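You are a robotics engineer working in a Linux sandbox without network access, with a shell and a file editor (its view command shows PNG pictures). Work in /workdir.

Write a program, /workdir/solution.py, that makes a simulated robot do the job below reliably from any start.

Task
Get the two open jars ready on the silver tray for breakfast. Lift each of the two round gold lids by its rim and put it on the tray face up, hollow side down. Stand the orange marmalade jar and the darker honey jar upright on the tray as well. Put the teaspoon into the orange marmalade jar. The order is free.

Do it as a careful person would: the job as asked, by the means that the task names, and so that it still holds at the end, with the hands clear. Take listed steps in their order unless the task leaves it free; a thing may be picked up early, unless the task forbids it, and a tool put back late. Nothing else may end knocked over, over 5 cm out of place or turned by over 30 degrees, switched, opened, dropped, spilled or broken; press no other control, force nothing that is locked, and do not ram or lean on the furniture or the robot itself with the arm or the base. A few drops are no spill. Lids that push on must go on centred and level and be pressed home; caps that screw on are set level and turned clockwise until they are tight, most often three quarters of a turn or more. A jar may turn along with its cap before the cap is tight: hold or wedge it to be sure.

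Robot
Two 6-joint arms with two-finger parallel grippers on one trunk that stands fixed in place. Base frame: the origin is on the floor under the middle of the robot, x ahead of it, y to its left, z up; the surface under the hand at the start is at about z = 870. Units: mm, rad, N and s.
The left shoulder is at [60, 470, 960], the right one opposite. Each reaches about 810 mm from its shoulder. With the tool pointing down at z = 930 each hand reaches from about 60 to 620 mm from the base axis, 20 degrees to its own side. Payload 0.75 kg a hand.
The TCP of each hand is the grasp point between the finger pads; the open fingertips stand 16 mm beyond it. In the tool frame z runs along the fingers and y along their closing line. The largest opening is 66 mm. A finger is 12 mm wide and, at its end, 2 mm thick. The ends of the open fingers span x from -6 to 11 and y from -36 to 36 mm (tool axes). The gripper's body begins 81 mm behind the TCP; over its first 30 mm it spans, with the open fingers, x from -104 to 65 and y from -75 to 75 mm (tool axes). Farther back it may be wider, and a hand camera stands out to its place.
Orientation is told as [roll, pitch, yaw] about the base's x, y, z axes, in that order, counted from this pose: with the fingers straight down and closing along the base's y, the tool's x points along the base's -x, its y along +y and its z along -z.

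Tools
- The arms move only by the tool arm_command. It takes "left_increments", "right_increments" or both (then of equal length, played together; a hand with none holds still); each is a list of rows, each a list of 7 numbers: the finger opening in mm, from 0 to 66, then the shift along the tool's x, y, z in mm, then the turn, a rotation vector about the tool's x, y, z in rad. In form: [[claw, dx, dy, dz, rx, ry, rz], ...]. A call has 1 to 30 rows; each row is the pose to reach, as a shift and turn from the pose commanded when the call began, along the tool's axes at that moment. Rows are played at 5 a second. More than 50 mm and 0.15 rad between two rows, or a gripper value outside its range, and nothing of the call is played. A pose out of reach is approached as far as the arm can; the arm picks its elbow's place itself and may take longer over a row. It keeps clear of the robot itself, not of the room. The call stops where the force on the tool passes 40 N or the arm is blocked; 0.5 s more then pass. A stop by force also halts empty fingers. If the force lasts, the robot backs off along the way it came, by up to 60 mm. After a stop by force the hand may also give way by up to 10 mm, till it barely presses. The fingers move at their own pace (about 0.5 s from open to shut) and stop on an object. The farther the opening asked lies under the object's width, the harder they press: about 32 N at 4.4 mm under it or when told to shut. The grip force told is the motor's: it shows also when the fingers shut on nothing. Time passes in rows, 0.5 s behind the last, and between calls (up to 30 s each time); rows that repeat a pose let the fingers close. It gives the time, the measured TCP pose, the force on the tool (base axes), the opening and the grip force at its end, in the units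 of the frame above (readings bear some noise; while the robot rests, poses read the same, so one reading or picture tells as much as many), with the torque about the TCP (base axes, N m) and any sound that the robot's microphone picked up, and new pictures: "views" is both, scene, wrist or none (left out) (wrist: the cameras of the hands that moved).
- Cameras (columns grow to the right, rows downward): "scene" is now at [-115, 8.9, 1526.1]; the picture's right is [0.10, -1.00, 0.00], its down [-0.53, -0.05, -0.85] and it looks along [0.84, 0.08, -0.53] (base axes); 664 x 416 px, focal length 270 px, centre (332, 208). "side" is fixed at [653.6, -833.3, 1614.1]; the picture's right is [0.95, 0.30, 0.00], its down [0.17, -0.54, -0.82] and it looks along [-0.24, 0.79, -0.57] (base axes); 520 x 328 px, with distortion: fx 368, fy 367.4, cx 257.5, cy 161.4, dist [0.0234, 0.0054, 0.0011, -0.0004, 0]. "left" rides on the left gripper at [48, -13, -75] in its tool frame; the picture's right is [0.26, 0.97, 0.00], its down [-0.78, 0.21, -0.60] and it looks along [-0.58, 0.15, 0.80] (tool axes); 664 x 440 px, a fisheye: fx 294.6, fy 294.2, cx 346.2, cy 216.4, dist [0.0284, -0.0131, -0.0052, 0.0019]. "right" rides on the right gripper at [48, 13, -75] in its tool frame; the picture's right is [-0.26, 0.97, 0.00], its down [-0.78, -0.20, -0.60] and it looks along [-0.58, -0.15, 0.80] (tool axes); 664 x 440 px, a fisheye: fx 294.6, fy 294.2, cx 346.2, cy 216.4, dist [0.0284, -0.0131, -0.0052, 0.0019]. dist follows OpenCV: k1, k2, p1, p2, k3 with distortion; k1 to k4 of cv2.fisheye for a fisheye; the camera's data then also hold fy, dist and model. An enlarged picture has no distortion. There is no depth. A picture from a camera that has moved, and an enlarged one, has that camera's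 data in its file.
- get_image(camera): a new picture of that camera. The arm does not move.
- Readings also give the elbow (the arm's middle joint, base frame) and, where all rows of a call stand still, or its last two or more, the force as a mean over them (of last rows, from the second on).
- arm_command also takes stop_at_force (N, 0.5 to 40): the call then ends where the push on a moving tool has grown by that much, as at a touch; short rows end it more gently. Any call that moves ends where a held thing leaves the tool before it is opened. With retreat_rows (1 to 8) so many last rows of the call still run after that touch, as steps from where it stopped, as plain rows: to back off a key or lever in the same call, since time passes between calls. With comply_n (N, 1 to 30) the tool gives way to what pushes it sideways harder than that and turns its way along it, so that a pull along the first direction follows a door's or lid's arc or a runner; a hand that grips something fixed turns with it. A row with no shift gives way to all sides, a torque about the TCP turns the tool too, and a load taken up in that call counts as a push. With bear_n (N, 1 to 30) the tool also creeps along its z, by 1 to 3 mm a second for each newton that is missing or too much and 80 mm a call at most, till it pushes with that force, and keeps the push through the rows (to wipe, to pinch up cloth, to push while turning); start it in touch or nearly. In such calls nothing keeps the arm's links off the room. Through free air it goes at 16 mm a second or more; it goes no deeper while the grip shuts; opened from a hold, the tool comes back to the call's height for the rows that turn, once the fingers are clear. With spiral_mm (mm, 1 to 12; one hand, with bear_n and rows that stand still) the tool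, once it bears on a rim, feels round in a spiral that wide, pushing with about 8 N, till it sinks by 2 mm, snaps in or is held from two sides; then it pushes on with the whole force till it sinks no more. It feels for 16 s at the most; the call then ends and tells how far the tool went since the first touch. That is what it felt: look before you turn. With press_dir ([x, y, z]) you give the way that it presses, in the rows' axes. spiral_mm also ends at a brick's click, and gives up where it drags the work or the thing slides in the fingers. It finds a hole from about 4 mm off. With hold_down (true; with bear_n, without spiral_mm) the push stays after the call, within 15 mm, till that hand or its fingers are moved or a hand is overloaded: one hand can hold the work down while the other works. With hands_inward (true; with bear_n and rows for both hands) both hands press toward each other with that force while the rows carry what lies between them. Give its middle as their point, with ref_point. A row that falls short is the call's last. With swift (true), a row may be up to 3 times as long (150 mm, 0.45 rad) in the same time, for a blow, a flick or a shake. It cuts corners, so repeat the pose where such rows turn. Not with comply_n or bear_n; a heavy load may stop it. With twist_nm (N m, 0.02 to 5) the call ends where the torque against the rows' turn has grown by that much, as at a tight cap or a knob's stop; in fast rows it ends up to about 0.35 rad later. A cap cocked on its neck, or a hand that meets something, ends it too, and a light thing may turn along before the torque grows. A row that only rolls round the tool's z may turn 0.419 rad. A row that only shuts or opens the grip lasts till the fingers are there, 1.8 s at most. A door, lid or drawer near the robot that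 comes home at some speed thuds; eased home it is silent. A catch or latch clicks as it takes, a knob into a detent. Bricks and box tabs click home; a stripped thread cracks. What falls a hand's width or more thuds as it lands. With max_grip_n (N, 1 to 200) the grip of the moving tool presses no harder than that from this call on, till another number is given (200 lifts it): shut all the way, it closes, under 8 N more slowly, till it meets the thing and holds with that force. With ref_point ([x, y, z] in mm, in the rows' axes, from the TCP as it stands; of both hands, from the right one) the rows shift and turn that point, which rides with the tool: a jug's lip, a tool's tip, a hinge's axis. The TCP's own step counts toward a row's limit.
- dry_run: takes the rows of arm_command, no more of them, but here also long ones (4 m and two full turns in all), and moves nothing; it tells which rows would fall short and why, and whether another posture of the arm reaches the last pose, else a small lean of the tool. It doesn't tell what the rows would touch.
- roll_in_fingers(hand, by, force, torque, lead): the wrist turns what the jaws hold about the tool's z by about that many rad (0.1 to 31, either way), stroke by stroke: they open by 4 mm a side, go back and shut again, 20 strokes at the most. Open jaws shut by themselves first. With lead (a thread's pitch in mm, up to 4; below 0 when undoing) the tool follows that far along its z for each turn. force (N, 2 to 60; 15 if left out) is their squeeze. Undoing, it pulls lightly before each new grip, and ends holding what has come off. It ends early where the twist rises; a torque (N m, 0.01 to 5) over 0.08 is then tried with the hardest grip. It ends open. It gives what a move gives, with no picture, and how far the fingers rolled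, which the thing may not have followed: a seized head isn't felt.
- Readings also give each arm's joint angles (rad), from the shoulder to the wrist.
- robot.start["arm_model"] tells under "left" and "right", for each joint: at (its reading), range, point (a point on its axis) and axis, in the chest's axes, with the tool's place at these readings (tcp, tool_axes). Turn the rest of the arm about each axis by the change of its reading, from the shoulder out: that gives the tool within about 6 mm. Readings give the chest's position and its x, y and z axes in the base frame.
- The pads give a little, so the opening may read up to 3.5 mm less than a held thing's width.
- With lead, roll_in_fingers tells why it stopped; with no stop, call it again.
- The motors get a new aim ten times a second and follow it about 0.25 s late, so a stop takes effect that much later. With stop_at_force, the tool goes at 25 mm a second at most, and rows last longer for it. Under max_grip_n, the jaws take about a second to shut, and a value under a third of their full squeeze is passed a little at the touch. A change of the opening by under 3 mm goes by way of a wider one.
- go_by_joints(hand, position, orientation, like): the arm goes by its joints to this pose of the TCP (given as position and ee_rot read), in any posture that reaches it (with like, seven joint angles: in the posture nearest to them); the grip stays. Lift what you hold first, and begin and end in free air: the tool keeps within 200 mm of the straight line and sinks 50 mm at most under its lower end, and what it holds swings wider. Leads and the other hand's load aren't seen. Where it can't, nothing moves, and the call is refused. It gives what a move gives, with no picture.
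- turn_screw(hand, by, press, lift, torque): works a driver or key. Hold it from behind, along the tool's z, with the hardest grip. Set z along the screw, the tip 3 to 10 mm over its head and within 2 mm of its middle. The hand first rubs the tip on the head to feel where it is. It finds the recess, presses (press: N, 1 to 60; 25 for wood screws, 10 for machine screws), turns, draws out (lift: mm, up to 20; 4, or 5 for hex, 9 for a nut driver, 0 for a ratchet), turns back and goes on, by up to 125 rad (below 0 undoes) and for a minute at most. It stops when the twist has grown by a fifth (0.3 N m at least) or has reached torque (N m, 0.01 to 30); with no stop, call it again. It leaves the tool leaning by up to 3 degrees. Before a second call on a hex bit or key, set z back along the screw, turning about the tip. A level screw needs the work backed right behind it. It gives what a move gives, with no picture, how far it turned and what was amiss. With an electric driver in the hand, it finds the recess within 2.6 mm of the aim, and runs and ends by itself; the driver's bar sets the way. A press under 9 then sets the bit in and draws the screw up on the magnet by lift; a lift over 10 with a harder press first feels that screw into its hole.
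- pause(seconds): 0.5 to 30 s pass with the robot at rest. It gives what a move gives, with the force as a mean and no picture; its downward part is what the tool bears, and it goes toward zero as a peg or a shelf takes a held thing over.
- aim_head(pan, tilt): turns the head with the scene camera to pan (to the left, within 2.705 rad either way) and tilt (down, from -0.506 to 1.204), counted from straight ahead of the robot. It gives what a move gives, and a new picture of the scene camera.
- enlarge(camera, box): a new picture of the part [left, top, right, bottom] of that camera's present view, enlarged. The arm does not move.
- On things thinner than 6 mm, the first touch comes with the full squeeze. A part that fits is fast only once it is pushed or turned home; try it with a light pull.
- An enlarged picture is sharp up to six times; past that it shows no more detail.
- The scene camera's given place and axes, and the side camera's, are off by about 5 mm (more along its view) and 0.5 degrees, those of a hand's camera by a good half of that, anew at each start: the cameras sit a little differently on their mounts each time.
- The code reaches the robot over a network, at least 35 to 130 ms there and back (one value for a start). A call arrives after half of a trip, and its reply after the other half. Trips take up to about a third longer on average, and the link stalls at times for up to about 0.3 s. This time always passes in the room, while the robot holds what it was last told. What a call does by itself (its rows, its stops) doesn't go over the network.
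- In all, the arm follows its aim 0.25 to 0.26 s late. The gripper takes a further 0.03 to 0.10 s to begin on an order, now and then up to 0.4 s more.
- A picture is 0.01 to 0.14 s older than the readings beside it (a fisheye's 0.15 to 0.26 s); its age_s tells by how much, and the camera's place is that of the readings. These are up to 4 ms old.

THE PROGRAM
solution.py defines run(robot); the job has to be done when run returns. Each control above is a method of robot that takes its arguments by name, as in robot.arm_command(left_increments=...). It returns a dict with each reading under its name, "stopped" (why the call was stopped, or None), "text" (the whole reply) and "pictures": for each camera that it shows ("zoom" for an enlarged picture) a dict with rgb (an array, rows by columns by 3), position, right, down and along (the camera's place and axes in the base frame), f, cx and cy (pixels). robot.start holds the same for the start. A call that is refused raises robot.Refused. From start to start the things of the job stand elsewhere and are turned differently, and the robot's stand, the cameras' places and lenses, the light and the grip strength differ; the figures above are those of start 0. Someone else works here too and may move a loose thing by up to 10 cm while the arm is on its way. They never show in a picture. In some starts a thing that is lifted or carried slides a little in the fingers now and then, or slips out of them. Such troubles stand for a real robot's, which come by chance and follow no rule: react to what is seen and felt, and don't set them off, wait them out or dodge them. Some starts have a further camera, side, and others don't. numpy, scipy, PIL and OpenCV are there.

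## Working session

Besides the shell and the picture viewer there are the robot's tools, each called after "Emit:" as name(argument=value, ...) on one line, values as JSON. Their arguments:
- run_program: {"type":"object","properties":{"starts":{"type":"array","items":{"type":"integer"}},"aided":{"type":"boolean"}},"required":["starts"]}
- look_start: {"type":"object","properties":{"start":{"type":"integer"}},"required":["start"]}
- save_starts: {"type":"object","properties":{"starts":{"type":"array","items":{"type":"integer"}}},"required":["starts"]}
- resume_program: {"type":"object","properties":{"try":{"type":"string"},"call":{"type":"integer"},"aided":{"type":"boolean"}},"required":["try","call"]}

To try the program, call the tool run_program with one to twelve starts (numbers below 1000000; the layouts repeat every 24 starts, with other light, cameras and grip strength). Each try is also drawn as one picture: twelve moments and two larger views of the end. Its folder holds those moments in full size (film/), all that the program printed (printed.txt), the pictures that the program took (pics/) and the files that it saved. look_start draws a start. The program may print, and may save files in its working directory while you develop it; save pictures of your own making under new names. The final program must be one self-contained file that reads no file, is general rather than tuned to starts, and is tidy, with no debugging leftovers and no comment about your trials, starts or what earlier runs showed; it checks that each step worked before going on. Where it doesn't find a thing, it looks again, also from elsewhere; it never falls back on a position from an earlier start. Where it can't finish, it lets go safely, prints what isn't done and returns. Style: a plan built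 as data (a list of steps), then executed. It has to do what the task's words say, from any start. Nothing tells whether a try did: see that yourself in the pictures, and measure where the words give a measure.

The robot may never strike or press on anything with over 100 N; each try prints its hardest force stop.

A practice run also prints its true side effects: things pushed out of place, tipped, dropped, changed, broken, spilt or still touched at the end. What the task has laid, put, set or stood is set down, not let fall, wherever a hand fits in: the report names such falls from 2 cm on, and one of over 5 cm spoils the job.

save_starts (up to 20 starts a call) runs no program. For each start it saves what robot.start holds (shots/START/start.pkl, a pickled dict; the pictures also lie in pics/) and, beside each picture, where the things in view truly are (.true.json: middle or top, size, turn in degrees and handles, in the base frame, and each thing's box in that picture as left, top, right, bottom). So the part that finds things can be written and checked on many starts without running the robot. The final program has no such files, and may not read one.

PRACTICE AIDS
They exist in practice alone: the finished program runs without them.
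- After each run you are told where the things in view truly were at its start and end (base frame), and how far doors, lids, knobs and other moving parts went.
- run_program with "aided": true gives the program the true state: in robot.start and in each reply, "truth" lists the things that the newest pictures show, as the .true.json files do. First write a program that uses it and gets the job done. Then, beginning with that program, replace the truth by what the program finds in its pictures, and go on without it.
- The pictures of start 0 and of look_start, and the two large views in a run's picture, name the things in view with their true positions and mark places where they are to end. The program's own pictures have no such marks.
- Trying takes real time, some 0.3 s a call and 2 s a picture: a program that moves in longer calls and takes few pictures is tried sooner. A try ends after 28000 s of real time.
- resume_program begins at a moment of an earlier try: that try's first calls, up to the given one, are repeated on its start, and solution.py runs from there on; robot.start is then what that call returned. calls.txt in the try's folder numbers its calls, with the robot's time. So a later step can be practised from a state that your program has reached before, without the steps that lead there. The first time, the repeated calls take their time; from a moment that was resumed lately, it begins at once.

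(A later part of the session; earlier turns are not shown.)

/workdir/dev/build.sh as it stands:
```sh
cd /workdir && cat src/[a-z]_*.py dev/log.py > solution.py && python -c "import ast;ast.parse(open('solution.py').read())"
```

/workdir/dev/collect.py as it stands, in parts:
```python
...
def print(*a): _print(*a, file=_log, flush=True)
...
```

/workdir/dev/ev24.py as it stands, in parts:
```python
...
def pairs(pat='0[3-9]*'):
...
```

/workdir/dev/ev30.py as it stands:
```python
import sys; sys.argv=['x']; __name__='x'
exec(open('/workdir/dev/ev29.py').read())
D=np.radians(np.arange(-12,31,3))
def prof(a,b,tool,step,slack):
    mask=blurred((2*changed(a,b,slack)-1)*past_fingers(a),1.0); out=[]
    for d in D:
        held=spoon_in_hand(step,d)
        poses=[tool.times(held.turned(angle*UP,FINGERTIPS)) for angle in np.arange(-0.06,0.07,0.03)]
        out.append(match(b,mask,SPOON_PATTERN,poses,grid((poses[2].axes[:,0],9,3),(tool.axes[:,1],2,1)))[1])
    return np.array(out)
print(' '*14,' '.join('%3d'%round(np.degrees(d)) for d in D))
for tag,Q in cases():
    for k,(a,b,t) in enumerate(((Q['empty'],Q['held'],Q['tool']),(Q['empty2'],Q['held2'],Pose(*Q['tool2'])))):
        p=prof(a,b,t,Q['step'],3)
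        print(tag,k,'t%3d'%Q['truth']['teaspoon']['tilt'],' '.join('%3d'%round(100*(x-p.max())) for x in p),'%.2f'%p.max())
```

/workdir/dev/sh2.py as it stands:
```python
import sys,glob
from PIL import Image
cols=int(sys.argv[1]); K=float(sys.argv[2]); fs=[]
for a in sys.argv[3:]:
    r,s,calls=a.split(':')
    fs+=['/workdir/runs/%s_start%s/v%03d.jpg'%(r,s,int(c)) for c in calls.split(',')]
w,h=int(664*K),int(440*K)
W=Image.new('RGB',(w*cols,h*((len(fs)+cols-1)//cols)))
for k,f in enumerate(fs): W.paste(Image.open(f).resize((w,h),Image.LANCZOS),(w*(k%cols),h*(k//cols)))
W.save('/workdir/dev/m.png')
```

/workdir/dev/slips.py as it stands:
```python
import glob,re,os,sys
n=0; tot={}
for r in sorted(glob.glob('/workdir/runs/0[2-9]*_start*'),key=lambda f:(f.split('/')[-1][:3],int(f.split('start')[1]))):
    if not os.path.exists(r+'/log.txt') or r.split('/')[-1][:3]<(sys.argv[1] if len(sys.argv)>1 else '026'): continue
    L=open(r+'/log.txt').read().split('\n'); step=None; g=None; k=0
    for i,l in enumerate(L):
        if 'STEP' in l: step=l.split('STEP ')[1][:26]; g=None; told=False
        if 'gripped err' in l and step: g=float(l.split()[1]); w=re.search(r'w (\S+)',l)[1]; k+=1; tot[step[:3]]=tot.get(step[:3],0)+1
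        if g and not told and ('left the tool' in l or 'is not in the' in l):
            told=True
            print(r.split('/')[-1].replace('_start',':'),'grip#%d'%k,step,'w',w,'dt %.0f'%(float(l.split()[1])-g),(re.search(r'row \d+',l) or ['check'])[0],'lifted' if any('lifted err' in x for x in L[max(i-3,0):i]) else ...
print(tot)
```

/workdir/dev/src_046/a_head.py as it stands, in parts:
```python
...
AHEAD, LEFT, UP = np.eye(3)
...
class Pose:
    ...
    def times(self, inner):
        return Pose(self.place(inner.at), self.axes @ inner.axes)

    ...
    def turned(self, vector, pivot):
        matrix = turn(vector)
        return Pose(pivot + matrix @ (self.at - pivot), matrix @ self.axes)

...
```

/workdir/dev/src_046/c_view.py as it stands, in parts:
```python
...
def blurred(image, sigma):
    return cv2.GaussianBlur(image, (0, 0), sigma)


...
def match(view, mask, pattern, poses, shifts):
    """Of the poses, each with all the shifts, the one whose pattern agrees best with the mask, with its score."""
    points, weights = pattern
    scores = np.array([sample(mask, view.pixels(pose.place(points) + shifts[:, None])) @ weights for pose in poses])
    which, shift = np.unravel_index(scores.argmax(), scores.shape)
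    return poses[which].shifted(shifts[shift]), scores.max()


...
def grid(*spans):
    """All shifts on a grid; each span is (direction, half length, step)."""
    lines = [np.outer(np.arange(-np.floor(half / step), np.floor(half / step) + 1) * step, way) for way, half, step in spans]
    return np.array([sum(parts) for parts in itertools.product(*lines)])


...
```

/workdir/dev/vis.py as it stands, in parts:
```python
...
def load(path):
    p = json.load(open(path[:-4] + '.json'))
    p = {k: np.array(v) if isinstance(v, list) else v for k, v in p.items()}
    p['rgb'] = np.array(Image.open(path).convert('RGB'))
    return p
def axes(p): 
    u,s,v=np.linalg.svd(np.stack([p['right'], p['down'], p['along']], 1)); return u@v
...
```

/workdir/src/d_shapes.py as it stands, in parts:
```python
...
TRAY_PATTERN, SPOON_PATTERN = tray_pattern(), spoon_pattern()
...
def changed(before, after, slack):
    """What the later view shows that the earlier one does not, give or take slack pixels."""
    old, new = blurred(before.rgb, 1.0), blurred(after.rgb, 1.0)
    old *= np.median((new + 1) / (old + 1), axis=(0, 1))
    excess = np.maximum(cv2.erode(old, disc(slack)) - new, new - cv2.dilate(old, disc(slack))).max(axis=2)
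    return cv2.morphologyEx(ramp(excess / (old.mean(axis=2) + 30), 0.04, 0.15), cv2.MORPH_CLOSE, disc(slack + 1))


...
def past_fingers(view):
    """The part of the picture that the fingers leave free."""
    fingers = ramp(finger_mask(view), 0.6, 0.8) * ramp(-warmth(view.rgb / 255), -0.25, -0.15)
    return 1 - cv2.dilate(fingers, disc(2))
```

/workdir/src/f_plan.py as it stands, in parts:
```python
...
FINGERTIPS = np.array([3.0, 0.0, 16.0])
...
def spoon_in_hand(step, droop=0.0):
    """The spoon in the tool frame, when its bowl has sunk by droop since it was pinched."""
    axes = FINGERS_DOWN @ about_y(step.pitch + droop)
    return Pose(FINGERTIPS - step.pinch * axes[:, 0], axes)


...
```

```bash
cd /workdir && python dev/slips.py 033; python dev/slides.py 033
```

```text
033:12 grip#4 honey jar right 75 0.0 0 [ w 52.1 dt 4 row 7 
033:21 grip#5 teaspoon left -8 0.0 0.0 N w 7.1 dt 2 row 6 
033:22 grip#2 marmalade jar left 55 0.0  w 54.8 dt 4 row 7 
033:22 grip#4 marmalade jar left 65 0.0  w 55.1 dt 8 row 17 lifted
039:62 grip#4 honey jar right 75 0.0 0 [ w 53.4 dt 7 row 15 lifted
039:69 grip#5 teaspoon left -8 0.0 0.0 N w 1.6 dt 9 check 
039:69 grip#6 teaspoon left -8 0.0 0.0 N w 1.7 dt 9 check 
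039:69 grip#7 teaspoon left -8 0.0 0.0 N w 1.2 dt 9 check 
039:69 grip#8 teaspoon left -8 0.0 0.0 N w 1.4 dt 8 check 
040:69 grip#1 teaspoon left -8 0.0 0.0 N w 0.1 dt 9 check 
045:76 grip#5 teaspoon left 0 0.0 0.0 No w 8.0 dt 4 row 11 
045:77 grip#5 teaspoon right 0 0.0 0.0 N w 8.0 dt 4 row 11 
045:82 grip#4 honey jar right 75 0.0 0 [ w 53.0 dt 4 row 7 
046:76 grip#1 teaspoon left 0 0.0 0.0 No w 7.6 dt 5 row 11 
047:73 grip#4 honey jar right 55 0.0 0 [ w 56.0 dt 4 row 7 
047:77 grip#1 marmalade jar left 65 0.0  w 54.6 dt 12 check 
048:73 grip#1 marmalade jar left 55 0.0  w 56.4 dt 4 row 7 
048:73 grip#3 marmalade jar left 65 0.0  w 54.6 dt 9 row 20 lifted
048:89 grip#4 marmalade jar left 75 0.0  w 54.8 dt 8 row 19 lifted
048:89 grip#5 marmalade jar left 65 0.0  w 53.4 dt 7 row 11 lifted
{'hon': 69, 'mar': 75, 'fir': 64, 'sec': 74, 'tea': 72}
{('fir', '25'): (0, 53), ('fir', '35'): (0, 11), ('hon', '45'): (0, 26), ('hon', '55'): (1, 9), ('hon', '65'): (0, 8), ('hon', '75'): (3, 26), ('mar', '45'): (0, 17), ('mar', '55'): (2, 17), ('mar', '65'): (4, 29), ('mar', '75'): (1, 12), ('sec', '12'): (0, 1), ('sec', '25'): (0, 52), ('sec', '35'): (0, 19), ('sec', '45'): (0, 2)}
033:2 hon 45 w 54.4 52.4 52.4 dz -3 -3 tilt 0 0
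033:12 hon 55 w 52.7 51.5 51.5 dz -2 -2 tilt 0 0
038:48 mar 55 w 56.7 54.2 54.2 dz -4 -4 tilt 1 0
038:49 mar 55 w 56.6 54.3 54.3 dz -3 -2 tilt 0 0
038:49 hon 65 w 53.3 51.4 51.6 dz -2 -7 tilt 1 0
038:50 hon 45 w 55.1 52.0 52.0 dz -4 -4 tilt 0 1
038:51 mar 45 w 56.7 53.8 53.8 dz -3 -5 tilt 0 1
038:52 hon 45 w 54.5 52.6 52.6 dz -3 -3 tilt 1 1
038:53 hon 45 w 54.6 53.4 53.4 dz -2 -1 tilt 0 0
038:53 mar 65 w 56.0 54.6 54.6 dz -2 -0 tilt 1 1
038:54 hon 45 w 53.9 51.6 51.6 dz -4 -3 tilt 1 1
038:55 hon 65 w 53.3 51.8 51.8 dz -3 -3 tilt 0 0
038:57 hon 45 w 55.4 51.6 51.6 dz -6 -12 tilt 1 2
038:58 mar 45 w 55.0 52.9 52.9 dz -2 -4 tilt 1 1
039:60 hon 45 w 54.0 52.8 52.8 dz -1 -2 tilt 1 1
039:64 mar 55 w 55.7 53.6 53.6 dz -3 1 tilt 1 1
039:66 mar 45 w 57.3 54.5 54.5 dz -4 -2 tilt 1 1
039:67 hon 45 w 54.6 53.2 53.0 dz -2 -1 tilt 0 0
039:68 mar 55 w 55.2 54.7 54.0 dz -1 -4 tilt 1 0
039:69 mar 65 w 55.2 53.4 53.4 dz -2 -3 tilt 0 0
039:71 hon 45 w 56.6 52.9 52.9 dz -5 -4 tilt 0 1
045:72 mar 55 w 54.9 53.8 53.2 dz -2 -11 tilt 0 1
045:72 hon 75 w 53.2 51.5 51.5 dz -4 -5 tilt 1 1
045:73 hon 55 w 55.5 53.5 53.4 dz -2 -2 tilt 1 0
045:74 hon 45 w 55.3 52.2 52.2 dz -4 -4 tilt 1 1
045:75 hon 55 w 55.0 53.1 53.1 dz -2 -1 tilt 1 1
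045:75 mar 45 w 56.8 54.0 54.0 dz -4 -6 tilt 1 1
045:76 hon 45 w 54.1 52.6 52.6 dz -3 -3 tilt 1 1
045:77 mar 65 w 55.0 54.5 53.1 dz -1 -3 tilt 2 0
045:78 hon 45 w 53.4 51.5 51.5 dz -3 -2 tilt 1 1
045:79 hon 75 w 53.1 51.9 51.9 dz -2 -2 tilt 1 0
045:80 hon 75 w 54.6 53.3 53.3 dz -2 -1 tilt 1 1
045:81 hon 45 w 55.2 51.6 51.6 dz -5 -6 tilt 0 0
045:82 mar 45 w 56.6 53.3 53.3 dz -5 -6 tilt 1 1
045:83 hon 55 w 54.0 52.4 52.4 dz -3 -4 tilt 1 0
047:73 mar 55 w 56.7 54.2 54.2 dz -3 -1 tilt 0 0
047:76 hon 45 w 54.2 52.5 52.3 dz -4 -4 tilt 1 1
047:82 mar 45 w 56.5 53.2 53.2 dz -4 -5 tilt 1 1
048:73 hon 45 w 54.6 51.7 51.7 dz -4 -4 tilt 0 1
048:76 hon 45 w 54.1 52.6 51.7 dz -3 -8 tilt 1 1
048:76 sec 25 w 59.0 59.0 59.3 dz 0 -6 tilt 0 2
048:84 hon 55 w 54.6 52.8 52.8 dz -2 -2 tilt 0 0
048:85 mar 55 w 55.7 54.3 54.3 dz -2 -2 tilt 0 1
048:86 mar 45 w 56.4 54.9 54.9 dz -2 -1 tilt 1 1
048:87 hon 45 w 54.7 53.4 53.4 dz -1 -2 tilt 0 0
048:91 mar 45 w 56.8 54.8 54.8 dz -3 -5 tilt 0 1
048:93 mar 55 w 56.2 53.3 53.3 dz -4 -4 tilt 1 1
```

```bash
cd /workdir && for s in 73 89; do echo == $s; grep -n -E 'STEP|TROUBLE|STOPPED|SOUND|MOVED|gripped|lifted|carried|down' runs/048_start$s/log.txt | cut -c1-210 | head -48; done
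```

```text
== 73
2:  7    13 STEP marmalade jar left 55 0.0 0 [552.  16. 870.]
7: 17    41   gripped err [-0.7  0.2 -0.2] deg [0.4 0.2 0.2] w 56.4 F [-5.3 -1.1  0.1] q [-0.26, 0.58, 1.31, -0.01, 0.28, 0.04]
8: 19    45 STOPPED stopped in row 7 (left hand): the held thing left the tool; the commanded pose is now the measured one
9: 23    53 TROUBLE the left arm was stopped: stopped in row 7 (left hand): the held thing left the tool; the commanded pose is now the measured one
11: 28    59 STEP second lid left 25 0.0 0 [525.  100.3 870. ]
16: 38    91   gripped err [-0.6  0.4 -0.3] deg [ 0.1 -0.1  0.2] w 59.2 F [4.1 0.6 0.9] q [-0.45, 0.2, 1.98, -0.0, 0.54, 0.05]
17: 40    95   lifted err [0.5 0.7 0.3] deg [0.1 0.2 0.2] w 59.2 F [ 2.7 -1.  -7.5] q [-0.44, 0.14, 1.92, -0.0, 0.66, 0.05]
18: 40    95   look lifted true [471.0, 274.0] foot [907.0, 921.0] tilt 0 yaw -180.0
19: 41   100   carried err [-0.3  0.5 -0.2] deg [-0.1 -0.   0.1] w 59.2 F [-19.8   2.   -1.9] q [-0.67, 0.59, 1.21, 0.0, 0.91, 0.05]
20: 41   100   look carried true [529.0, 97.0] foot [906.0, 921.0] tilt 0 yaw 167.0
22: 47   107   down err [2.6 0.6 1.5] deg [ 0.2 -0.6 -0. ] w 59.2 F [-11.9   0.2  -3.1] q [-0.67, 0.63, 1.26, -0.0, 0.82, 0.05]
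23: 47   107   look down true [531.0, 96.0] foot [876.0, 891.0] tilt 1 yaw 167.0
25: 56   121 STEP marmalade jar left 65 0.0 0 [551.8   2.  870. ]
30: 66   140   gripped err [-1.5  0.1  0.6] deg [ 0.1  0.  -0. ] w 54.6 F [ 3.9 -0.3  0.3] q [-0.25, 0.58, 1.42, -0.0, -0.02, 0.04]
31: 68   144   lifted err [ 0.7 -0.1  0.8] deg [-0.2 -0.5  0.2] w 54.2 F [-10.    0.2 -10. ] q [-0.25, 0.58, 1.28, -0.0, 0.11, 0.04]
32: 68   144   look lifted true [732.0, 300.0] foot [909.0, 1013.0] tilt 1 yaw -146.0
33: 69   149 STOPPED stopped in row 20 (left hand): the held thing left the tool; the commanded pose is now the measured one
34: 73   157 TROUBLE the left arm was stopped: stopped in row 20 (left hand): the held thing left the tool; the commanded pose is now the measured one
36: 78   164 STEP first lid right 35 0.0 0 [523.8 -11.8 870. ]
41: 88   193   gripped err [0.1 3.1 0.6] deg [0.3 0.2 0.2] w 57.4 F [ 6.7 -0.1 -0.3] q [0.51, 0.2, 2.06, -0.0, 0.29, -0.1]
42: 90   197   lifted err [-0.7  1.3 -0.7] deg [ 0.2  0.2 -0.1] w 57.4 F [ -2.5  -0.5 -10.7] q [0.52, 0.13, 2.02, 0.0, 0.4, -0.1]
43: 90   197   look lifted true [468.0, -243.0] foot [906.0, 920.0] tilt 0 yaw -179.0
44: 91   203   carried err [-0.3  1.1  1.3] deg [-0. -0.  0.] w 57.4 F [-28.6  -1.8  -3.3] q [0.78, 0.73, 1.02, 0.01, 0.79, -0.1]
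45: 91   203   look carried true [529.0, -10.0] foot [908.0, 923.0] tilt 0 yaw -163.0
47: 98   212   down err [ 1.3  0.7 -0.7] deg [-0.2 -0.9 -0. ] w 57.4 F [16.1 -0.2  0. ] q [0.78, 0.76, 1.09, 0.01, 0.67, -0.11]
48: 98   212   look down true [530.0, -8.0] foot [874.0, 889.0] tilt 1 yaw -163.0
50:107   226 STEP honey jar right 45 0.0 0 [579.1 -96.2 870. ]
55:117   245   gripped err [-1.7 -0.4 -0.2] deg [-0.2  0.6  0.1] w 54.6 F [-3.3 -0.1  0.3] q [0.21, 0.3, 1.7, 0.0, 0.34, -0.11]
56:119   249   lifted err [ 0.3 -1.   1.5] deg [-0.2 -0.2  0.1] w 51.7 F [-12.4   0.2 -12.3] q [0.21, 0.3, 1.56, -0.0, 0.47, -0.11]
57:119   249   look lifted true [634.0, -354.0] foot [907.0, 1004.0] tilt 0 yaw 116.0
58:120   255   carried err [ 0.4  0.3 -0.6] deg [-0.1 -0.1 -0.1] w 51.7 F [-23.5  -1.   -8.5] q [0.63, 0.54, 1.19, 0.0, 0.61, -0.11]
59:120   255   look carried true [592.0, -90.0] foot [905.0, 1002.0] tilt 1 yaw 140.0
61:126   263   down err [-4.2 -1.7  5.1] deg [ 0.2 -1.3 -0.3] w 51.3 F [-9.9 -0.9 -4.9] q [0.62, 0.54, 1.3, 0.0, 0.47, -0.11]
62:126   263   look down true [590.0, -94.0] foot [874.0, 970.0] tilt 0 yaw 141.0
64:135   278 STEP marmalade jar left 65 0.0 30 [608.2  43.6 870. ]
66:141   294 TROUBLE the left hand does not see the marmalade jar where it was
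68:146   300 STEP marmalade jar left 75 0.0 30 [608.2  43.6 870. ]
70:152   317 TROUBLE the left hand does not see the marmalade jar where it was
72:157   323 STEP marmalade jar left 65 0.0 30 [608.2  43.6 870. ]
74:163   341 TROUBLE the left hand does not see the marmalade jar where it was
76:168   346 STEP marmalade jar left 75 0.0 30 [608.2  43.6 870. ]
78:174   364 TROUBLE the left hand does not see the marmalade jar where it was
80:179   370 STEP marmalade jar left 65 0.0 30 [608.2  43.6 870. ]
82:185   388 TROUBLE the left hand does not see the marmalade jar where it was
84:190   394 STEP marmalade jar left 75 0.0 30 [608.2  43.6 870. ]
86:196   411 TROUBLE the left hand does not see the marmalade jar where it was
88:201   417 STEP marmalade jar left 75 0.0 0 [607.9   1.6 870. ]
90:207   435 TROUBLE the left hand does not see the marmalade jar where it was
== 89
2:  7    12 STEP honey jar right 45 0.0 0 [ 611.7 -214.8  870. ]
7: 17    48   gripped err [ 0.8 -0.9  0.8] deg [-0.1  0.1  0. ] w 54.0 F [-1.1 -0.  -0.7] q [0.16, 0.37, 1.59, -0.0, 0.34, 0.02]
8: 19    52   lifted err [ 0.1 -1.   0. ] deg [-0.1 -0.3 -0.1] w 53.0 F [ -9.5  -1.5 -11.4] q [0.16, 0.37, 1.45, 0.0, 0.47, 0.02]
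9: 19    52   look lifted true [664.0, -368.0] foot [908.0, 1005.0] tilt 0 yaw 166.0
10: 20    56   carried err [ 0.7 -0.5  1.3] deg [ 0.  -0.3  0. ] w 53.0 F [-11.1   0.1  -4.2] q [0.41, 0.38, 1.43, -0.0, 0.48, 0.02]
11: 20    56   look carried true [622.0, -218.0] foot [909.0, 1005.0] tilt 0 yaw -180.0
13: 27    66   down err [-9.8  0.3  1.8] deg [-0.2 -1.8  0.2] w 52.8 F [ 4.5  0.9 -3.6] q [0.41, 0.38, 1.58, -0.0, 0.3, 0.02]
14: 27    66   look down true [613.0, -220.0] foot [874.0, 970.0] tilt 0 yaw -179.0
16: 36    80 STEP second lid left 35 0.0 0 [518.3  11.1 870. ]
21: 46    98   gripped err [-0.4  2.   0.2] deg [ 0.1 -0.   0.4] w 60.2 F [ 3.2  1.  -0.5] q [-0.66, 0.32, 1.86, -0.0, 0.37, 0.14]
22: 48   102   lifted err [-1.   0.1 -2.5] deg [0.1 0.3 0.2] w 60.2 F [  0.8  -0.  -10.5] q [-0.66, 0.26, 1.82, -0.0, 0.47, 0.14]
23: 48   102   look lifted true [471.0, 160.0] foot [904.0, 918.0] tilt 0 yaw 180.0
24: 49   106   carried err [-0.7  0.3  0.9] deg [ 0.1 -0.1  0.2] w 59.8 F [-27.3   1.5  -1.8] q [-0.8, 0.72, 1.04, -0.0, 0.79, 0.14]
25: 49   106   look carried true [520.0, 3.0] foot [907.0, 922.0] tilt 1 yaw 179.0
27: 56   116   down err [ 1.1 -0.1 -0.4] deg [ 0.  -0.7 -0.1] w 59.8 F [-4.   0.  -3.2] q [-0.8, 0.75, 1.11, -0.0, 0.68, 0.14]
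28: 56   116   look down true [522.0, 3.0] foot [874.0, 889.0] tilt 1 yaw 179.0
30: 65   130 STEP first lid right 25 0.0 0 [ 513.7 -212.8  870. ]
35: 75   147   gripped err [-0.8 -1.6  0.4] deg [-0.3 -0.1  0.1] w 58.6 F [ 5.2 -1.5 -0.3] q [0.25, 0.11, 2.11, 0.0, 0.47, 0.04]
36: 77   151   lifted err [-1.   0.4 -1.3] deg [0.  0.1 0.1] w 58.6 F [  0.9   0.3 -10.2] q [0.25, 0.04, 2.06, -0.0, 0.6, 0.04]
37: 77   151   look lifted true [469.0, -364.0] foot [905.0, 919.0] tilt 0 yaw 180.0
38: 78   155   carried err [-0.4  0.3 -0.2] deg [0.  0.1 0.2] w 58.6 F [-14.    0.2  -1.9] q [0.5, 0.32, 1.66, -0.0, 0.72, 0.04]
39: 78   155   look carried true [515.0, -220.0] foot [906.0, 920.0] tilt 0 yaw -166.0
41: 85   164   down err [ 2.5 -0.4  0.2] deg [-0.3 -1.  -0.3] w 58.6 F [-1.8 -0.7 -3.9] q [0.5, 0.37, 1.71, 0.0, 0.6, 0.04]
42: 85   164   look down true [517.0, -218.0] foot [874.0, 889.0] tilt 1 yaw -166.0
44: 94   177 STEP marmalade jar left 75 0.0 0 [516.3 -86.9 870. ]
52:110   203   gripped err [-0.8  0.7  0.6] deg [ 0.2  0.1 -0.1] w 54.8 F [3.9 0.  0.7] q [-0.37, 0.44, 1.78, 0.0, -0.39, 0.1]
53:112   207   lifted err [ 0.1 -0.9 -0.2] deg [ 0.  -0.1 -0.1] w 54.4 F [-10.5  -0.   -9.2] q [-0.37, 0.44, 1.63, 0.0, -0.23, 0.1]
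54:112   207   look lifted true [668.0, 253.0] foot [908.0, 1014.0] tilt 2 yaw 32.0
55:113   211 STOPPED stopped in row 19 (left hand): the held thing left the tool; the commanded pose is now the measured one
56:117   219 TROUBLE the left arm was stopped: stopped in row 19 (left hand): the held thing left the tool; the commanded pose is now the measured one
58:122   227 STEP marmalade jar left 75 0.0 0 [508.3 -86.9 870. ]
63:134   251 TROUBLE the left hand does not see the marmalade jar where it was
65:139   259 STEP marmalade jar left 65 0.0 0 [508.3 -86.9 870. ]
73:155   285   gripped err [0.5 1.7 1.6] deg [0.4 0.1 0.2] w 53.4 F [-7.4  0.3 -0.1] q [-0.51, 0.56, 1.46, -0.0, -0.03, 0.11]
74:157   289   lifted err [ 0.8 -0.3  1.8] deg [ 0.  -0.1  0.2] w 53.4 F [-14.7  -1.5 -10.4] q [-0.51, 0.56, 1.31, -0.0, 0.11, 0.11]
75:157   289   look lifted true [667.0, 152.0] foot [911.0, 1015.0] tilt 1 yaw 19.0
76:158   292 STOPPED stopped in row 11 (left hand): the held thing left the tool; the commanded pose is now the measured one
77:162   300 TROUBLE the left arm was stopped: stopped in row 11 (left hand): the held thing left the tool; the commanded pose is now the measured one
79:167   307 STEP marmalade jar left 75 0.0 30 [510.3 -86.9 870. ]
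81:173   324 TROUBLE the left hand does not see the marmalade jar where it was
83:178   330 STEP marmalade jar left 75 0.0 60 [510.3 -86.9 870. ]
85:184   347 TROUBLE the left hand does not see the marmalade jar where it was
87:189   353 STEP marmalade jar left 75 0.0 30 [510.3 -86.9 870. ]
89:195   372 TROUBLE the left hand does not see the marmalade jar where it was
91:200   378 STEP marmalade jar left 75 0.0 90 [510.3 -86.9 870. ]
93:206   398 TROUBLE the left hand does not see the marmalade jar where it was
95:211   403 STEP marmalade jar left 75 0.0 0 [508.3 -86.9 870. ]
97:217   423 TROUBLE the left hand does not see the marmalade jar where it was
```

```bash
cd /workdir && ls runs/048_start73 | grep -v -E '^[hvsp][0-9]' ; ls runs/048_start73/film; for f in runs/048_start73/*.txt; do echo "-- $f"; head -c 600 $f; echo; done
```

```text
calls.txt
film
film.png
joints.txt
log.txt
pics
printed.txt
solution.py
00_0s.png
01_41s.png
02_59s.png
03_112s.png
04_162s.png
05_204s.png
06_277s.png
07_323s.png
08_393s.png
09_487s.png
10_534s.png
11_579s.png
-- runs/048_start73/calls.txt
1 5.0 s arm_command
2 5.8 s go_by_joints
3 10.6 s arm_command
4 11.4 s go_by_joints
5 12.6 s aim_head
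6 12.7 s enlarge
7 12.8 s enlarge
8 29.4 s arm_command
9 31.2 s arm_command
10 31.4 s get_image
11 33.6 s arm_command
12 33.7 s get_image
13 35.2 s arm_command
14 35.3 s get_image
15 38.2 s arm_command
16 39.2 s arm_command
17 40.8 s arm_command
18 42.8 s arm_command
19 45.1 s arm_command
20 47.0 s arm_command
21 49.4 s arm_command
22 51.2 s arm_command
23 53.0 s arm_command
24 57.4 s arm_command
25 58.2 s go_by_joints
26 59.3 s aim_head
27 59.4 s enlarge
28 59.5 s enlarge
29 80.5 s arm_comman
-- runs/048_start73/joints.txt
1 l n21 q   527  -277  1534    38  1882     4 | lag    24    25     4    38    -4     2 | z 1157.6 F [10.3 -0.3  8. ]
3 r n21 q  -529  -275  1530   -42  1885    -1 | lag   -27    27     0   -42    -1     0 | z 1158.3 F [12.8  1.6 11.9]
8 l n16 q  -251    46  1599    -1   712    -1 | lag     1     2     2    -1     8    -1 | z 1093.0 F [2.  0.6 7. ]
9 l n 6 q  -246   238  1546     5   571     0 | lag     1     2    20     5     1     1 | z 1032.8 F [-14.7  -1.3  -2. ]
11 l n 5 q  -253   418  1380     2   551    32 | lag     5    11     4     2    15     2 | z 1001.9 F [-16.5   0.9  -1.3]
13 l n
-- runs/048_start73/log.txt
  7    13 scene sec [466. 277.][-4.  3.] tra [552.  16.][-8.  2.] hon [ 611. -357.][-8.  0.] cup [849.  62.] mar [708. 305.][-1.  3.] tea [318.  22.][-8.  2.] fir [ 462. -245.][-8.  1.] 0.97 /0.64/1.0 0.57 /0.79/1.0 0.64 /1.00/1.0 0.98 /1.00/1.0 0.96 /1.00/1.0 0.48 0.39/0.00/0.55 0.96/0.00/0.85
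  7    13 STEP marmalade jar left 55 0.0 0 [552.  16. 870.]
 10    31  sight marmalade jar sup 0.75 vis 1.00 cov 0.49 at [709.5 302.6 868.6] moved [ 1.4 -2.3 -1.4] tilt [-0.6 -1.2] mount 1.00 true [709.0, 302.0] foot [870.0, 973.0] tilt 0 yaw -144.0
 12    34  sight marmalade jar sup 0.77 vis 0.73 cov 0
-- runs/048_start73/printed.txt
Not done: marmalade jar, teaspoon
```

```bash
cd /workdir && cp solution.py dev/solution_048.py && printf 'def run(robot):\n    robot.pause(seconds=5)\n' > solution.py
```

```text
(no output)
```

Emit:
resume_program(try="048_start73", call=75, aided=true)

```text
start 73: the program ran to its end; ended at 168 s after 1 calls; force stops 0; side effects: jam tipped; orange marmalade jar was let fall 4 cm into its place; picture: runs/049_start73/film.png
truly, at the start (base frame, mm): lid middle [470.0, 274.0, 877.0], turned -180.0 degrees; baking tray middle [560.0, 14.0, 879.0], turned -90.0 degrees; lid middle [470.0, -246.0, 877.0], turned -180.0 degrees; honey jar middle [619.0, -357.0, 918.0], turned 115.0 degrees; orange marmalade jar middle [709.0, 302.0, 921.0], turned -144.0 degrees; teaspoon middle [325.0, 20.0, 877.0], turned -54.0 degrees
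truly, at the end (base frame, mm): lid middle [531.0, 96.0, 881.0], turned 167.0 degrees; baking tray middle [560.0, 14.0, 879.0], turned -90.0 degrees; lid middle [470.0, -246.0, 877.0], turned -180.0 degrees; honey jar middle [619.0, -357.0, 918.0], turned 115.0 degrees; orange marmalade jar middle [772.0, 248.0, 906.0], turned 122.0 degrees; teaspoon middle [325.0, 20.0, 877.0], turned -54.0 degrees; hob power key middle [399.0, -775.0, 874.0], slid to -0.0 (shut 0.0, open 2.0); hob minus key middle [399.0, -815.0, 874.0], slid to -0.0 (shut 0.0, open 2.0); hob plus key middle [399.0, -855.0, 874.0], slid to -0.0 (shut 0.0, open 2.0); hob one zone key middle [399.0, -915.0, 874.0], slid to -0.0 (shut 0.0, open 2.0)
truly, parts that move: hob power key slides from 0 (shut) to 2 (open) mm: -0 at the start, -0 to -0 on the way, -0 at the end; hob minus key slides from 0 (shut) to 2 (open) mm: -0 at the start, -0 to -0 on the way, -0 at the end; hob plus key slides from 0 (shut) to 2 (open) mm: -0 at the start, -0 to -0 on the way, -0 at the end; hob one zone key slides from 0 (shut) to 2 (open) mm: -0 at the start, -0 to -0 on the way, -0 at the end; island upper wide drawer slides from 0 (shut) to 430 (open) mm: 0 at the start, 0 to 0 on the way, 0 at the end
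```

```bash
cd /workdir && sh dev/build.sh && cat dev/ev29.py && time python dev/ev30.py
```

```text
import sys; args=sys.argv[1:]
exec(open('/workdir/dev/common.py').read()); cv2.setNumThreads(1)
def V(d): return View(dict(rgb=d['rgb'],f=d['f'][0],fy=d['f'][1],cx=d['c'][0],cy=d['c'][1],model=d['model'],dist=d['dist'],right=[1,0,0],down=[0,1,0],along=[0,0,1],position=[0,0,0]),Pose(*d['pose']))
def cases(pat='0[4-9]*'):
    for f in sorted(glob.glob('/workdir/runs/%s/q*.pkl'%pat)):
        Q=pickle.load(open(f,'rb')); h,pitch,pinch,side=Q['step']
        for k in ('before','head','empty','held','empty2','held2'):
            if k in Q: Q[k]=V(Q[k])
        Q.update(step=Step(SPOON,h,pitch,side=side,pinch=pinch),jar=Pose(*Q['jar']),tool=Pose(*Q['tool']),scene={n:Pose(*p) for n,p in Q['scene'].items()})
        yield f.split('/')[-2].replace('_start',':'),Q
if __name__=='__main__':
  ims=[]
  for tag,Q in cases():
    b=Q['head']; u=b.pixels(Q['scene'][MARMALADE_JAR].place(190*UP)); box=(u[0]-65,u[1]-75,170,200)
    P=SPOON_PATTERN[0][SPOON_PATTERN[1]<0]; to=Q['scene'][MARMALADE_JAR].times(Q['jar'].inverse())
    it=[(to.times(Q['tool']).times(spoon_in_hand(Q['step'],d)).place(P),c) for d,c in ((0,(0,255,0)),(0.24,(255,0,255)))]
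    ims+=[draw(b,[],box,1.5,1.2),draw(b,it,box,1.5,base=changed(Q['before'],b,1))]
    box=(240,215,170,200)
    ims+=[draw(Q['held2'],[],box,1.5,1),draw(Q['held2'],[],box,1.5,base=0.5+(changed(Q['empty2'],Q['held2'],3)-.5)*past_fingers(Q['empty2']))]
  sheet(ims,8)
               -12  -9  -6  -3   0   3   6   9  12  15  18  21  24  27  30
048:76 0 t 75 -28 -24 -17 -11  -6   0 -13 -21 -20 -21 -21 -27 -23 -22 -25 1.21
048:76 1 t 75 -34 -29 -22 -17  -9   0 -12 -25 -30 -34 -36 -40 -33 -31 -35 1.27
048:84 0 t 73 -35 -28 -20 -10   0 -17 -29 -28 -31 -33 -27 -27 -31 -27 -25 1.29
048:84 1 t 73 -34 -27 -21 -12   0 -12 -29 -31 -34 -33 -28 -30 -27 -28 -25 1.31
048:85 0 t 76 -37 -31 -22 -10   0 -10 -25 -30 -34 -36 -27 -23 -22 -20 -16 1.28
048:85 1 t 76 -39 -32 -22 -12   0  -6 -27 -33 -34 -39 -33 -28 -27 -28 -28 1.32
048:86 0 t 77 -32 -28 -20 -10   0  -4 -18 -17 -20 -19  -8  -9  -7  -4  -5 1.14
048:86 1 t 77 -29 -26 -18 -10   0  -4 -14 -14 -14 -16 -15 -10  -9 -14  -8 1.15
048:87 0 t 75 -34 -27 -19 -11   0 -15 -17 -21 -23 -22 -13 -12 -10  -8  -9 1.19
048:87 1 t 75 -38 -32 -25 -17   0 -15 -30 -30 -34 -34 -28 -27 -25 -28 -27 1.34
048:88 0 t 86 -54 -50 -46 -39 -31 -25 -13   0  -2 -22 -33 -36 -40 -28 -24 1.28
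048:88 1 t 86 -53 -48 -44 -34 -24 -21 -15   0 -13 -32 -36 -38 -28 -26 -27 1.26
048:90 0 t 75 -24 -19 -12  -1   0  -9 -10 -15 -11  -9  -4  -7  -6  -5  -8 1.10
048:90 1 t 75 -19 -14 -10  -3  -2 -16 -16 -12 -10  -8   0  -2  -1  -1  -4 1.05
048:91 0 t 74 -33 -24 -17 -10   0 -15 -20 -23 -24 -25 -21 -19 -18 -16 -16 1.24
048:91 1 t 74 -34 -27 -21 -13   0 -13 -23 -28 -29 -28 -25 -23 -21 -19 -18 1.27
048:92 0 t 79 -45 -37 -29 -18 -10   0  -1 -16 -20 -21 -22 -18 -17 -18 -14 1.20
048:92 1 t 79 -41 -38 -30 -24 -14  -5   0 -15 -23 -21 -20 -17 -15 -17 -15 1.22
048:93 0 t 76  -7 -10  -8  -3   0  -1 -18 -22 -26 -20 -13 -26 -26 -25 -26 1.21
048:93 1 t 76 -12 -13 -10  -4  -1   0 -11 -14 -20 -25 -28 -29 -30 -33 -33 1.25
real	0m2.889s
user	0m2.747s
sys	0m0.181s
```

```bash
cd /workdir && cat > dev/ev31.py <<'E'
import sys; sys.argv=['x']; __name__='x'
exec(open('/workdir/dev/ev24.py').read())
D=np.radians(np.arange(-12,30,1.5)); R=[]
for tag,a,b,tool,step,t in pairs('0[4-9]*'):
    mask=blurred((2*changed(a,b,3)-1)*past_fingers(a),1.0); out=[]
    for d in D:
        held=spoon_in_hand(step,d)
        poses=[tool.times(held.turned(angle*UP,FINGERTIPS)) for angle in np.arange(-0.06,0.07,0.03)]
        out.append([match(b,mask,SPOON_PATTERN,poses,grid((poses[2].axes[:,0],s,3),(tool.axes[:,1],2,1)))[1] for s in (15,9)])
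    R.append((tag,np.array(out).T,round(np.degrees(step.pitch)),step.pinch,t and t['tilt']))
pickle.dump(R,open('/workdir/dev/held.pkl','wb'))
E
time python dev/ev31.py; cat > dev/ev32.py <<'E'
import pickle,numpy as np
R=pickle.load(open('/workdir/dev/held.pkl','rb')); D=np.arange(-12,30,1.5)
for tag,P,pitch,pinch,tilt in R:
    est=[D[np.argmax(P[k]-w*np.abs(np.radians(D)-0.03)-9*((D<lo)|(D>hi)))] for k,w,lo,hi in ((0,0,-20,40),(0,.3,-20,40),(0,.3,-6,21),(0,.5,-6,21),(1,.4,-6,21))]
    print(tag,'p',pitch,pinch,'tilt',tilt,'~',None if tilt is None else tilt-75-pitch,est,'%.2f'%P[0].max())
E
python dev/ev32.py | sed 's/np.float64//g'
```

```text
04169 p -8 -51.0 tilt 67 ~ 0 [(1.5), (1.5), (1.5), (1.5), (1.5)] 1.19
04367 p 0 -51.0 tilt 74 ~ -1 [(0.0), (0.0), (0.0), (0.0), (0.0)] 1.27
04466 p 0 -51.0 tilt 75 ~ 0 [(-3.0), (-3.0), (-3.0), (-3.0), (-3.0)] 0.75
04572 p 0 -51.0 tilt 80 ~ 5 [(6.0), (6.0), (6.0), (6.0), (6.0)] 1.11
04573 p 8 -51.0 tilt 84 ~ 1 [(16.5), (-3.0), (-3.0), (-3.0), (-3.0)] 0.65
04574 p 8 -51.0 tilt 91 ~ 8 [(28.5), (4.5), (4.5), (3.0), (4.5)] 0.82
04575 p 0 -51.0 tilt 83 ~ 8 [(4.5), (4.5), (4.5), (4.5), (4.5)] 1.12
04578 p 0 -51.0 tilt 76 ~ 1 [(1.5), (1.5), (1.5), (1.5), (1.5)] 1.06
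04579 p 0 -51.0 tilt 75 ~ 0 [(-1.5), (-1.5), (-1.5), (-1.5), (-1.5)] 1.14
04580 p 0 -51.0 tilt 77 ~ 2 [(1.5), (1.5), (1.5), (1.5), (1.5)] 1.26
04581 p 0 -51.0 tilt 77 ~ 2 [(1.5), (1.5), (1.5), (1.5), (1.5)] 1.25
04582 p 0 -51.0 tilt 82 ~ 7 [(25.5), (6.0), (6.0), (6.0), (6.0)] 1.10
04583 p 0 -51.0 tilt 76 ~ 1 [(1.5), (1.5), (1.5), (1.5), (1.5)] 1.16
04773 p 0 -51.0 tilt 85 ~ 10 [(10.5), (10.5), (10.5), (10.5), (10.5)] 0.82
04776 p 0 -51.0 tilt 89 ~ 14 [(28.5), (15.0), (15.0), (15.0), (15.0)] 0.86
04777 p 0 -51.0 tilt 77 ~ 2 [(3.0), (3.0), (3.0), (3.0), (3.0)] 1.27
04782 p 0 -51.0 tilt 81 ~ 6 [(24.0), (6.0), (6.0), (6.0), (6.0)] 1.10
04876 p 0 -38.0 tilt 75 ~ 0 [(3.0), (3.0), (3.0), (3.0), (3.0)] 1.20
04884 p 0 -51.0 tilt 73 ~ -2 [(0.0), (0.0), (0.0), (0.0), (0.0)] 1.27
04885 p 0 -51.0 tilt 76 ~ 1 [(0.0), (1.5), (1.5), (1.5), (1.5)] 1.28
04886 p 0 -51.0 tilt 77 ~ 2 [(1.5), (1.5), (1.5), (1.5), (1.5)] 1.19
04887 p 0 -51.0 tilt 75 ~ 0 [(0.0), (0.0), (0.0), (0.0), (0.0)] 1.20
04888 p 0 -51.0 tilt 86 ~ 11 [(10.5), (10.5), (10.5), (10.5), (10.5)] 1.33
04890 p 0 -51.0 tilt 75 ~ 0 [(-1.5), (-1.5), (-1.5), (-1.5), (-1.5)] 1.11
04891 p 0 -51.0 tilt 74 ~ -1 [(0.0), (0.0), (0.0), (0.0), (0.0)] 1.25
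04892 p 0 -51.0 tilt 79 ~ 4 [(4.5), (4.5), (4.5), (4.5), (4.5)] 1.22
04893 p 0 -25.0 tilt 76 ~ 1 [(1.5), (1.5), (1.5), (1.5), (1.5)] 1.21
real	0m7.854s
user	0m7.703s
sys	0m0.280s
```

```bash
cd /workdir && sed -n 44,72p runs/048_start89/log.txt | cut -c1-230; python dev/sh2.py 3 0.7 048:89:125,127,129,130 048:89:142,144 2>&1 | tail -1; ls runs/048_start89/v1[0-5]*
```

```text
 94   177 STEP marmalade jar left 75 0.0 0 [516.3 -86.9 870. ]
 97   187  sight marmalade jar sup 0.86 vis 0.92 cov 0.89 at [644.7 266.9 867.6] moved [ -4.7 -10.4  -2.4] tilt [-0.7 -5.1] mount 0.98 true [645.0, 266.0] foot [870.0, 973.0] tilt 0 yaw 33.0
 99   189  sight marmalade jar sup 0.83 vis 1.00 cov 0.89 at [645.8 265.7 869.8] moved [ 1.1 -1.2  2.2] tilt [-1.4 -5.3] mount 0.98 true [645.0, 266.0] foot [870.0, 973.0] tilt 0 yaw 33.0
101   192  sight marmalade jar sup 0.78 vis 0.73 cov 0.90 at [645.3 263.8 870.1] moved [-0.4 -1.9  0.3] tilt [-1.2 -5.2] mount 0.98 true [645.0, 266.0] foot [870.0, 973.0] tilt 0 yaw 33.0
103   194  sight marmalade jar sup 0.62 vis 0.40 cov 1.27 at [639.4 250.5 869.3] moved [ -5.9 -13.3  -0.8] tilt [-0.5 -4.6] mount 0.98 true [645.0, 266.0] foot [870.0, 973.0] tilt 0 yaw 33.0
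105   196  sight marmalade jar sup 0.54 vis 0.42 cov 1.42 at [639.8 250.9 870.7] moved [0.4 0.4 1.5] tilt [-0.3 -5.2] mount 0.98 true [645.0, 266.0] foot [870.0, 973.0] tilt 0 yaw 33.0
107   197  sight marmalade jar sup 0.64 vis 0.41 cov 1.53 at [639.9 252.  870.2] moved [ 0.   1.1 -0.5] tilt [ 0.1 -5.3] mount 0.98 true [645.0, 266.0] foot [870.0, 973.0] tilt 0 yaw 33.0
108   200   grasp err [-0.6 -0.1  0.2] deg [-0.1  0.2 -0.1] w 66.3 F [-16.7   0.5   2.2] q [-0.37, 0.44, 1.78, 0.0, -0.38, 0.1]
110   203   gripped err [-0.8  0.7  0.6] deg [ 0.2  0.1 -0.1] w 54.8 F [3.9 0.  0.7] q [-0.37, 0.44, 1.78, 0.0, -0.39, 0.1]
112   207   lifted err [ 0.1 -0.9 -0.2] deg [ 0.  -0.1 -0.1] w 54.4 F [-10.5  -0.   -9.2] q [-0.37, 0.44, 1.63, 0.0, -0.23, 0.1]
112   207   look lifted true [668.0, 253.0] foot [908.0, 1014.0] tilt 2 yaw 32.0
113   211 STOPPED stopped in row 19 (left hand): the held thing left the tool; the commanded pose is now the measured one
117   219 TROUBLE the left arm was stopped: stopped in row 19 (left hand): the held thing left the tool; the commanded pose is now the measured one
122   227 scene hon [ 620. -216.][7. 4.] cup [855. -44.] tea [330. -10.][-2.  4.] fir [ 521. -214.][4. 4.] sec [526.  10.][4. 7.] tra [ 564. -102.][-5.  6.] mar [656. 171.][ 3. 10.] 0.99 /0.69/1.0 0.67 /0.78/1.0 0.65 /0.76/1.0 0.9
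122   227 STEP marmalade jar left 75 0.0 0 [508.3 -86.9 870. ]
125   237  sight marmalade jar sup 0.77 vis 0.95 cov 0.86 at [653.8 162.3 867.7] moved [-2.2 -8.3 -2.3] tilt [-1.1 -5.1] mount 0.98 true [653.0, 161.0] foot [870.0, 973.0] tilt 0 yaw 20.0
127   240  sight marmalade jar sup 0.75 vis 1.00 cov 0.83 at [653.8 160.5 869.5] moved [-0.  -1.8  1.8] tilt [-1.5 -5.2] mount 0.98 true [653.0, 161.0] foot [870.0, 973.0] tilt 0 yaw 20.0
129   242  sight marmalade jar sup 0.66 vis 0.74 cov 0.85 at [654.1 159.4 869.5] moved [ 0.2 -1.   0. ] tilt [-1.5 -5.3] mount 0.98 true [653.0, 161.0] foot [870.0, 973.0] tilt 0 yaw 20.0
131   245  sight marmalade jar sup 0.28 vis 0.41 cov 1.53 at [650.9 152.3 870. ] moved [-3.2 -7.1  0.5] tilt [-1.6 -4.4] mount 0.98 true [653.0, 161.0] foot [870.0, 973.0] tilt 0 yaw 20.0
134   251 TROUBLE the left hand does not see the marmalade jar where it was
139   259 scene hon [ 620. -216.][7. 4.] cup [855. -44.] tea [330. -10.][-2.  4.] fir [ 521. -214.][4. 4.] sec [526.  10.][4. 7.] tra [ 564. -102.][-5.  6.] mar [656. 171.][ 3. 10.] 0.99 /0.69/1.0 0.67 /0.77/1.0 0.65 /0.75/1.0 0.9
139   259 STEP marmalade jar left 65 0.0 0 [508.3 -86.9 870. ]
142   270  sight marmalade jar sup 0.76 vis 0.95 cov 0.86 at [653.5 161.8 868. ] moved [-2.6 -8.8 -2. ] tilt [-1. -5.] mount 0.98 true [653.0, 161.0] foot [870.0, 973.0] tilt 0 yaw 20.0
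144   272  sight marmalade jar sup 0.77 vis 1.00 cov 0.84 at [654.1 160.6 869.3] moved [ 0.5 -1.2  1.3] tilt [-1.6 -5.4] mount 0.98 true [653.0, 161.0] foot [870.0, 973.0] tilt 0 yaw 20.0
146   274  sight marmalade jar sup 0.65 vis 0.72 cov 0.85 at [654.  159.  869.7] moved [-0.  -1.6  0.4] tilt [-1.6 -5.3] mount 0.98 true [653.0, 161.0] foot [870.0, 973.0] tilt 0 yaw 20.0
148   277  sight marmalade jar sup 0.68 vis 0.23 cov 0.84 at [650.9 148.6 869.1] moved [ -3.1 -10.4  -0.7] tilt [-1.7 -4.4] mount 0.98 true [653.0, 161.0] foot [870.0, 973.0] tilt 0 yaw 20.0
150   278  sight marmalade jar sup 0.67 vis 0.25 cov 0.81 at [651.1 150.9 870.2] moved [0.2 2.3 1.1] tilt [-1.5 -5.2] mount 0.98 true [653.0, 161.0] foot [870.0, 973.0] tilt 0 yaw 20.0
152   279  sight marmalade jar sup 0.66 vis 0.24 cov 0.79 at [651.3 151.6 870.6] moved [0.2 0.7 0.4] tilt [-1.5 -5.5] mount 0.98 true [653.0, 161.0] foot [870.0, 973.0] tilt 0 yaw 20.0
153   282   grasp err [0.1 0.8 1.1] deg [ 0.1  0.  -0. ] w 65.8 F [-18.    0.1   1. ] q [-0.51, 0.56, 1.46, 0.0, -0.03, 0.11]
FileNotFoundError: [Errno 2] No such file or directory: '/workdir/runs/048_start89/v130.jpg'
runs/048_start89/v101.jpg
runs/048_start89/v103.jpg
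runs/048_start89/v105.jpg
runs/048_start89/v107.jpg
runs/048_start89/v125.jpg
runs/048_start89/v127.jpg
runs/048_start89/v129.jpg
runs/048_start89/v131.jpg
runs/048_start89/v142.jpg
runs/048_start89/v144.jpg
runs/048_start89/v146.jpg
runs/048_start89/v148.jpg
runs/048_start89/v150.jpg
runs/048_start89/v152.jpg
```

```bash
cd /workdir && python dev/sh2.py 3 0.7 048:89:101,103,107,129,131,148
```

```text
(no output)
```

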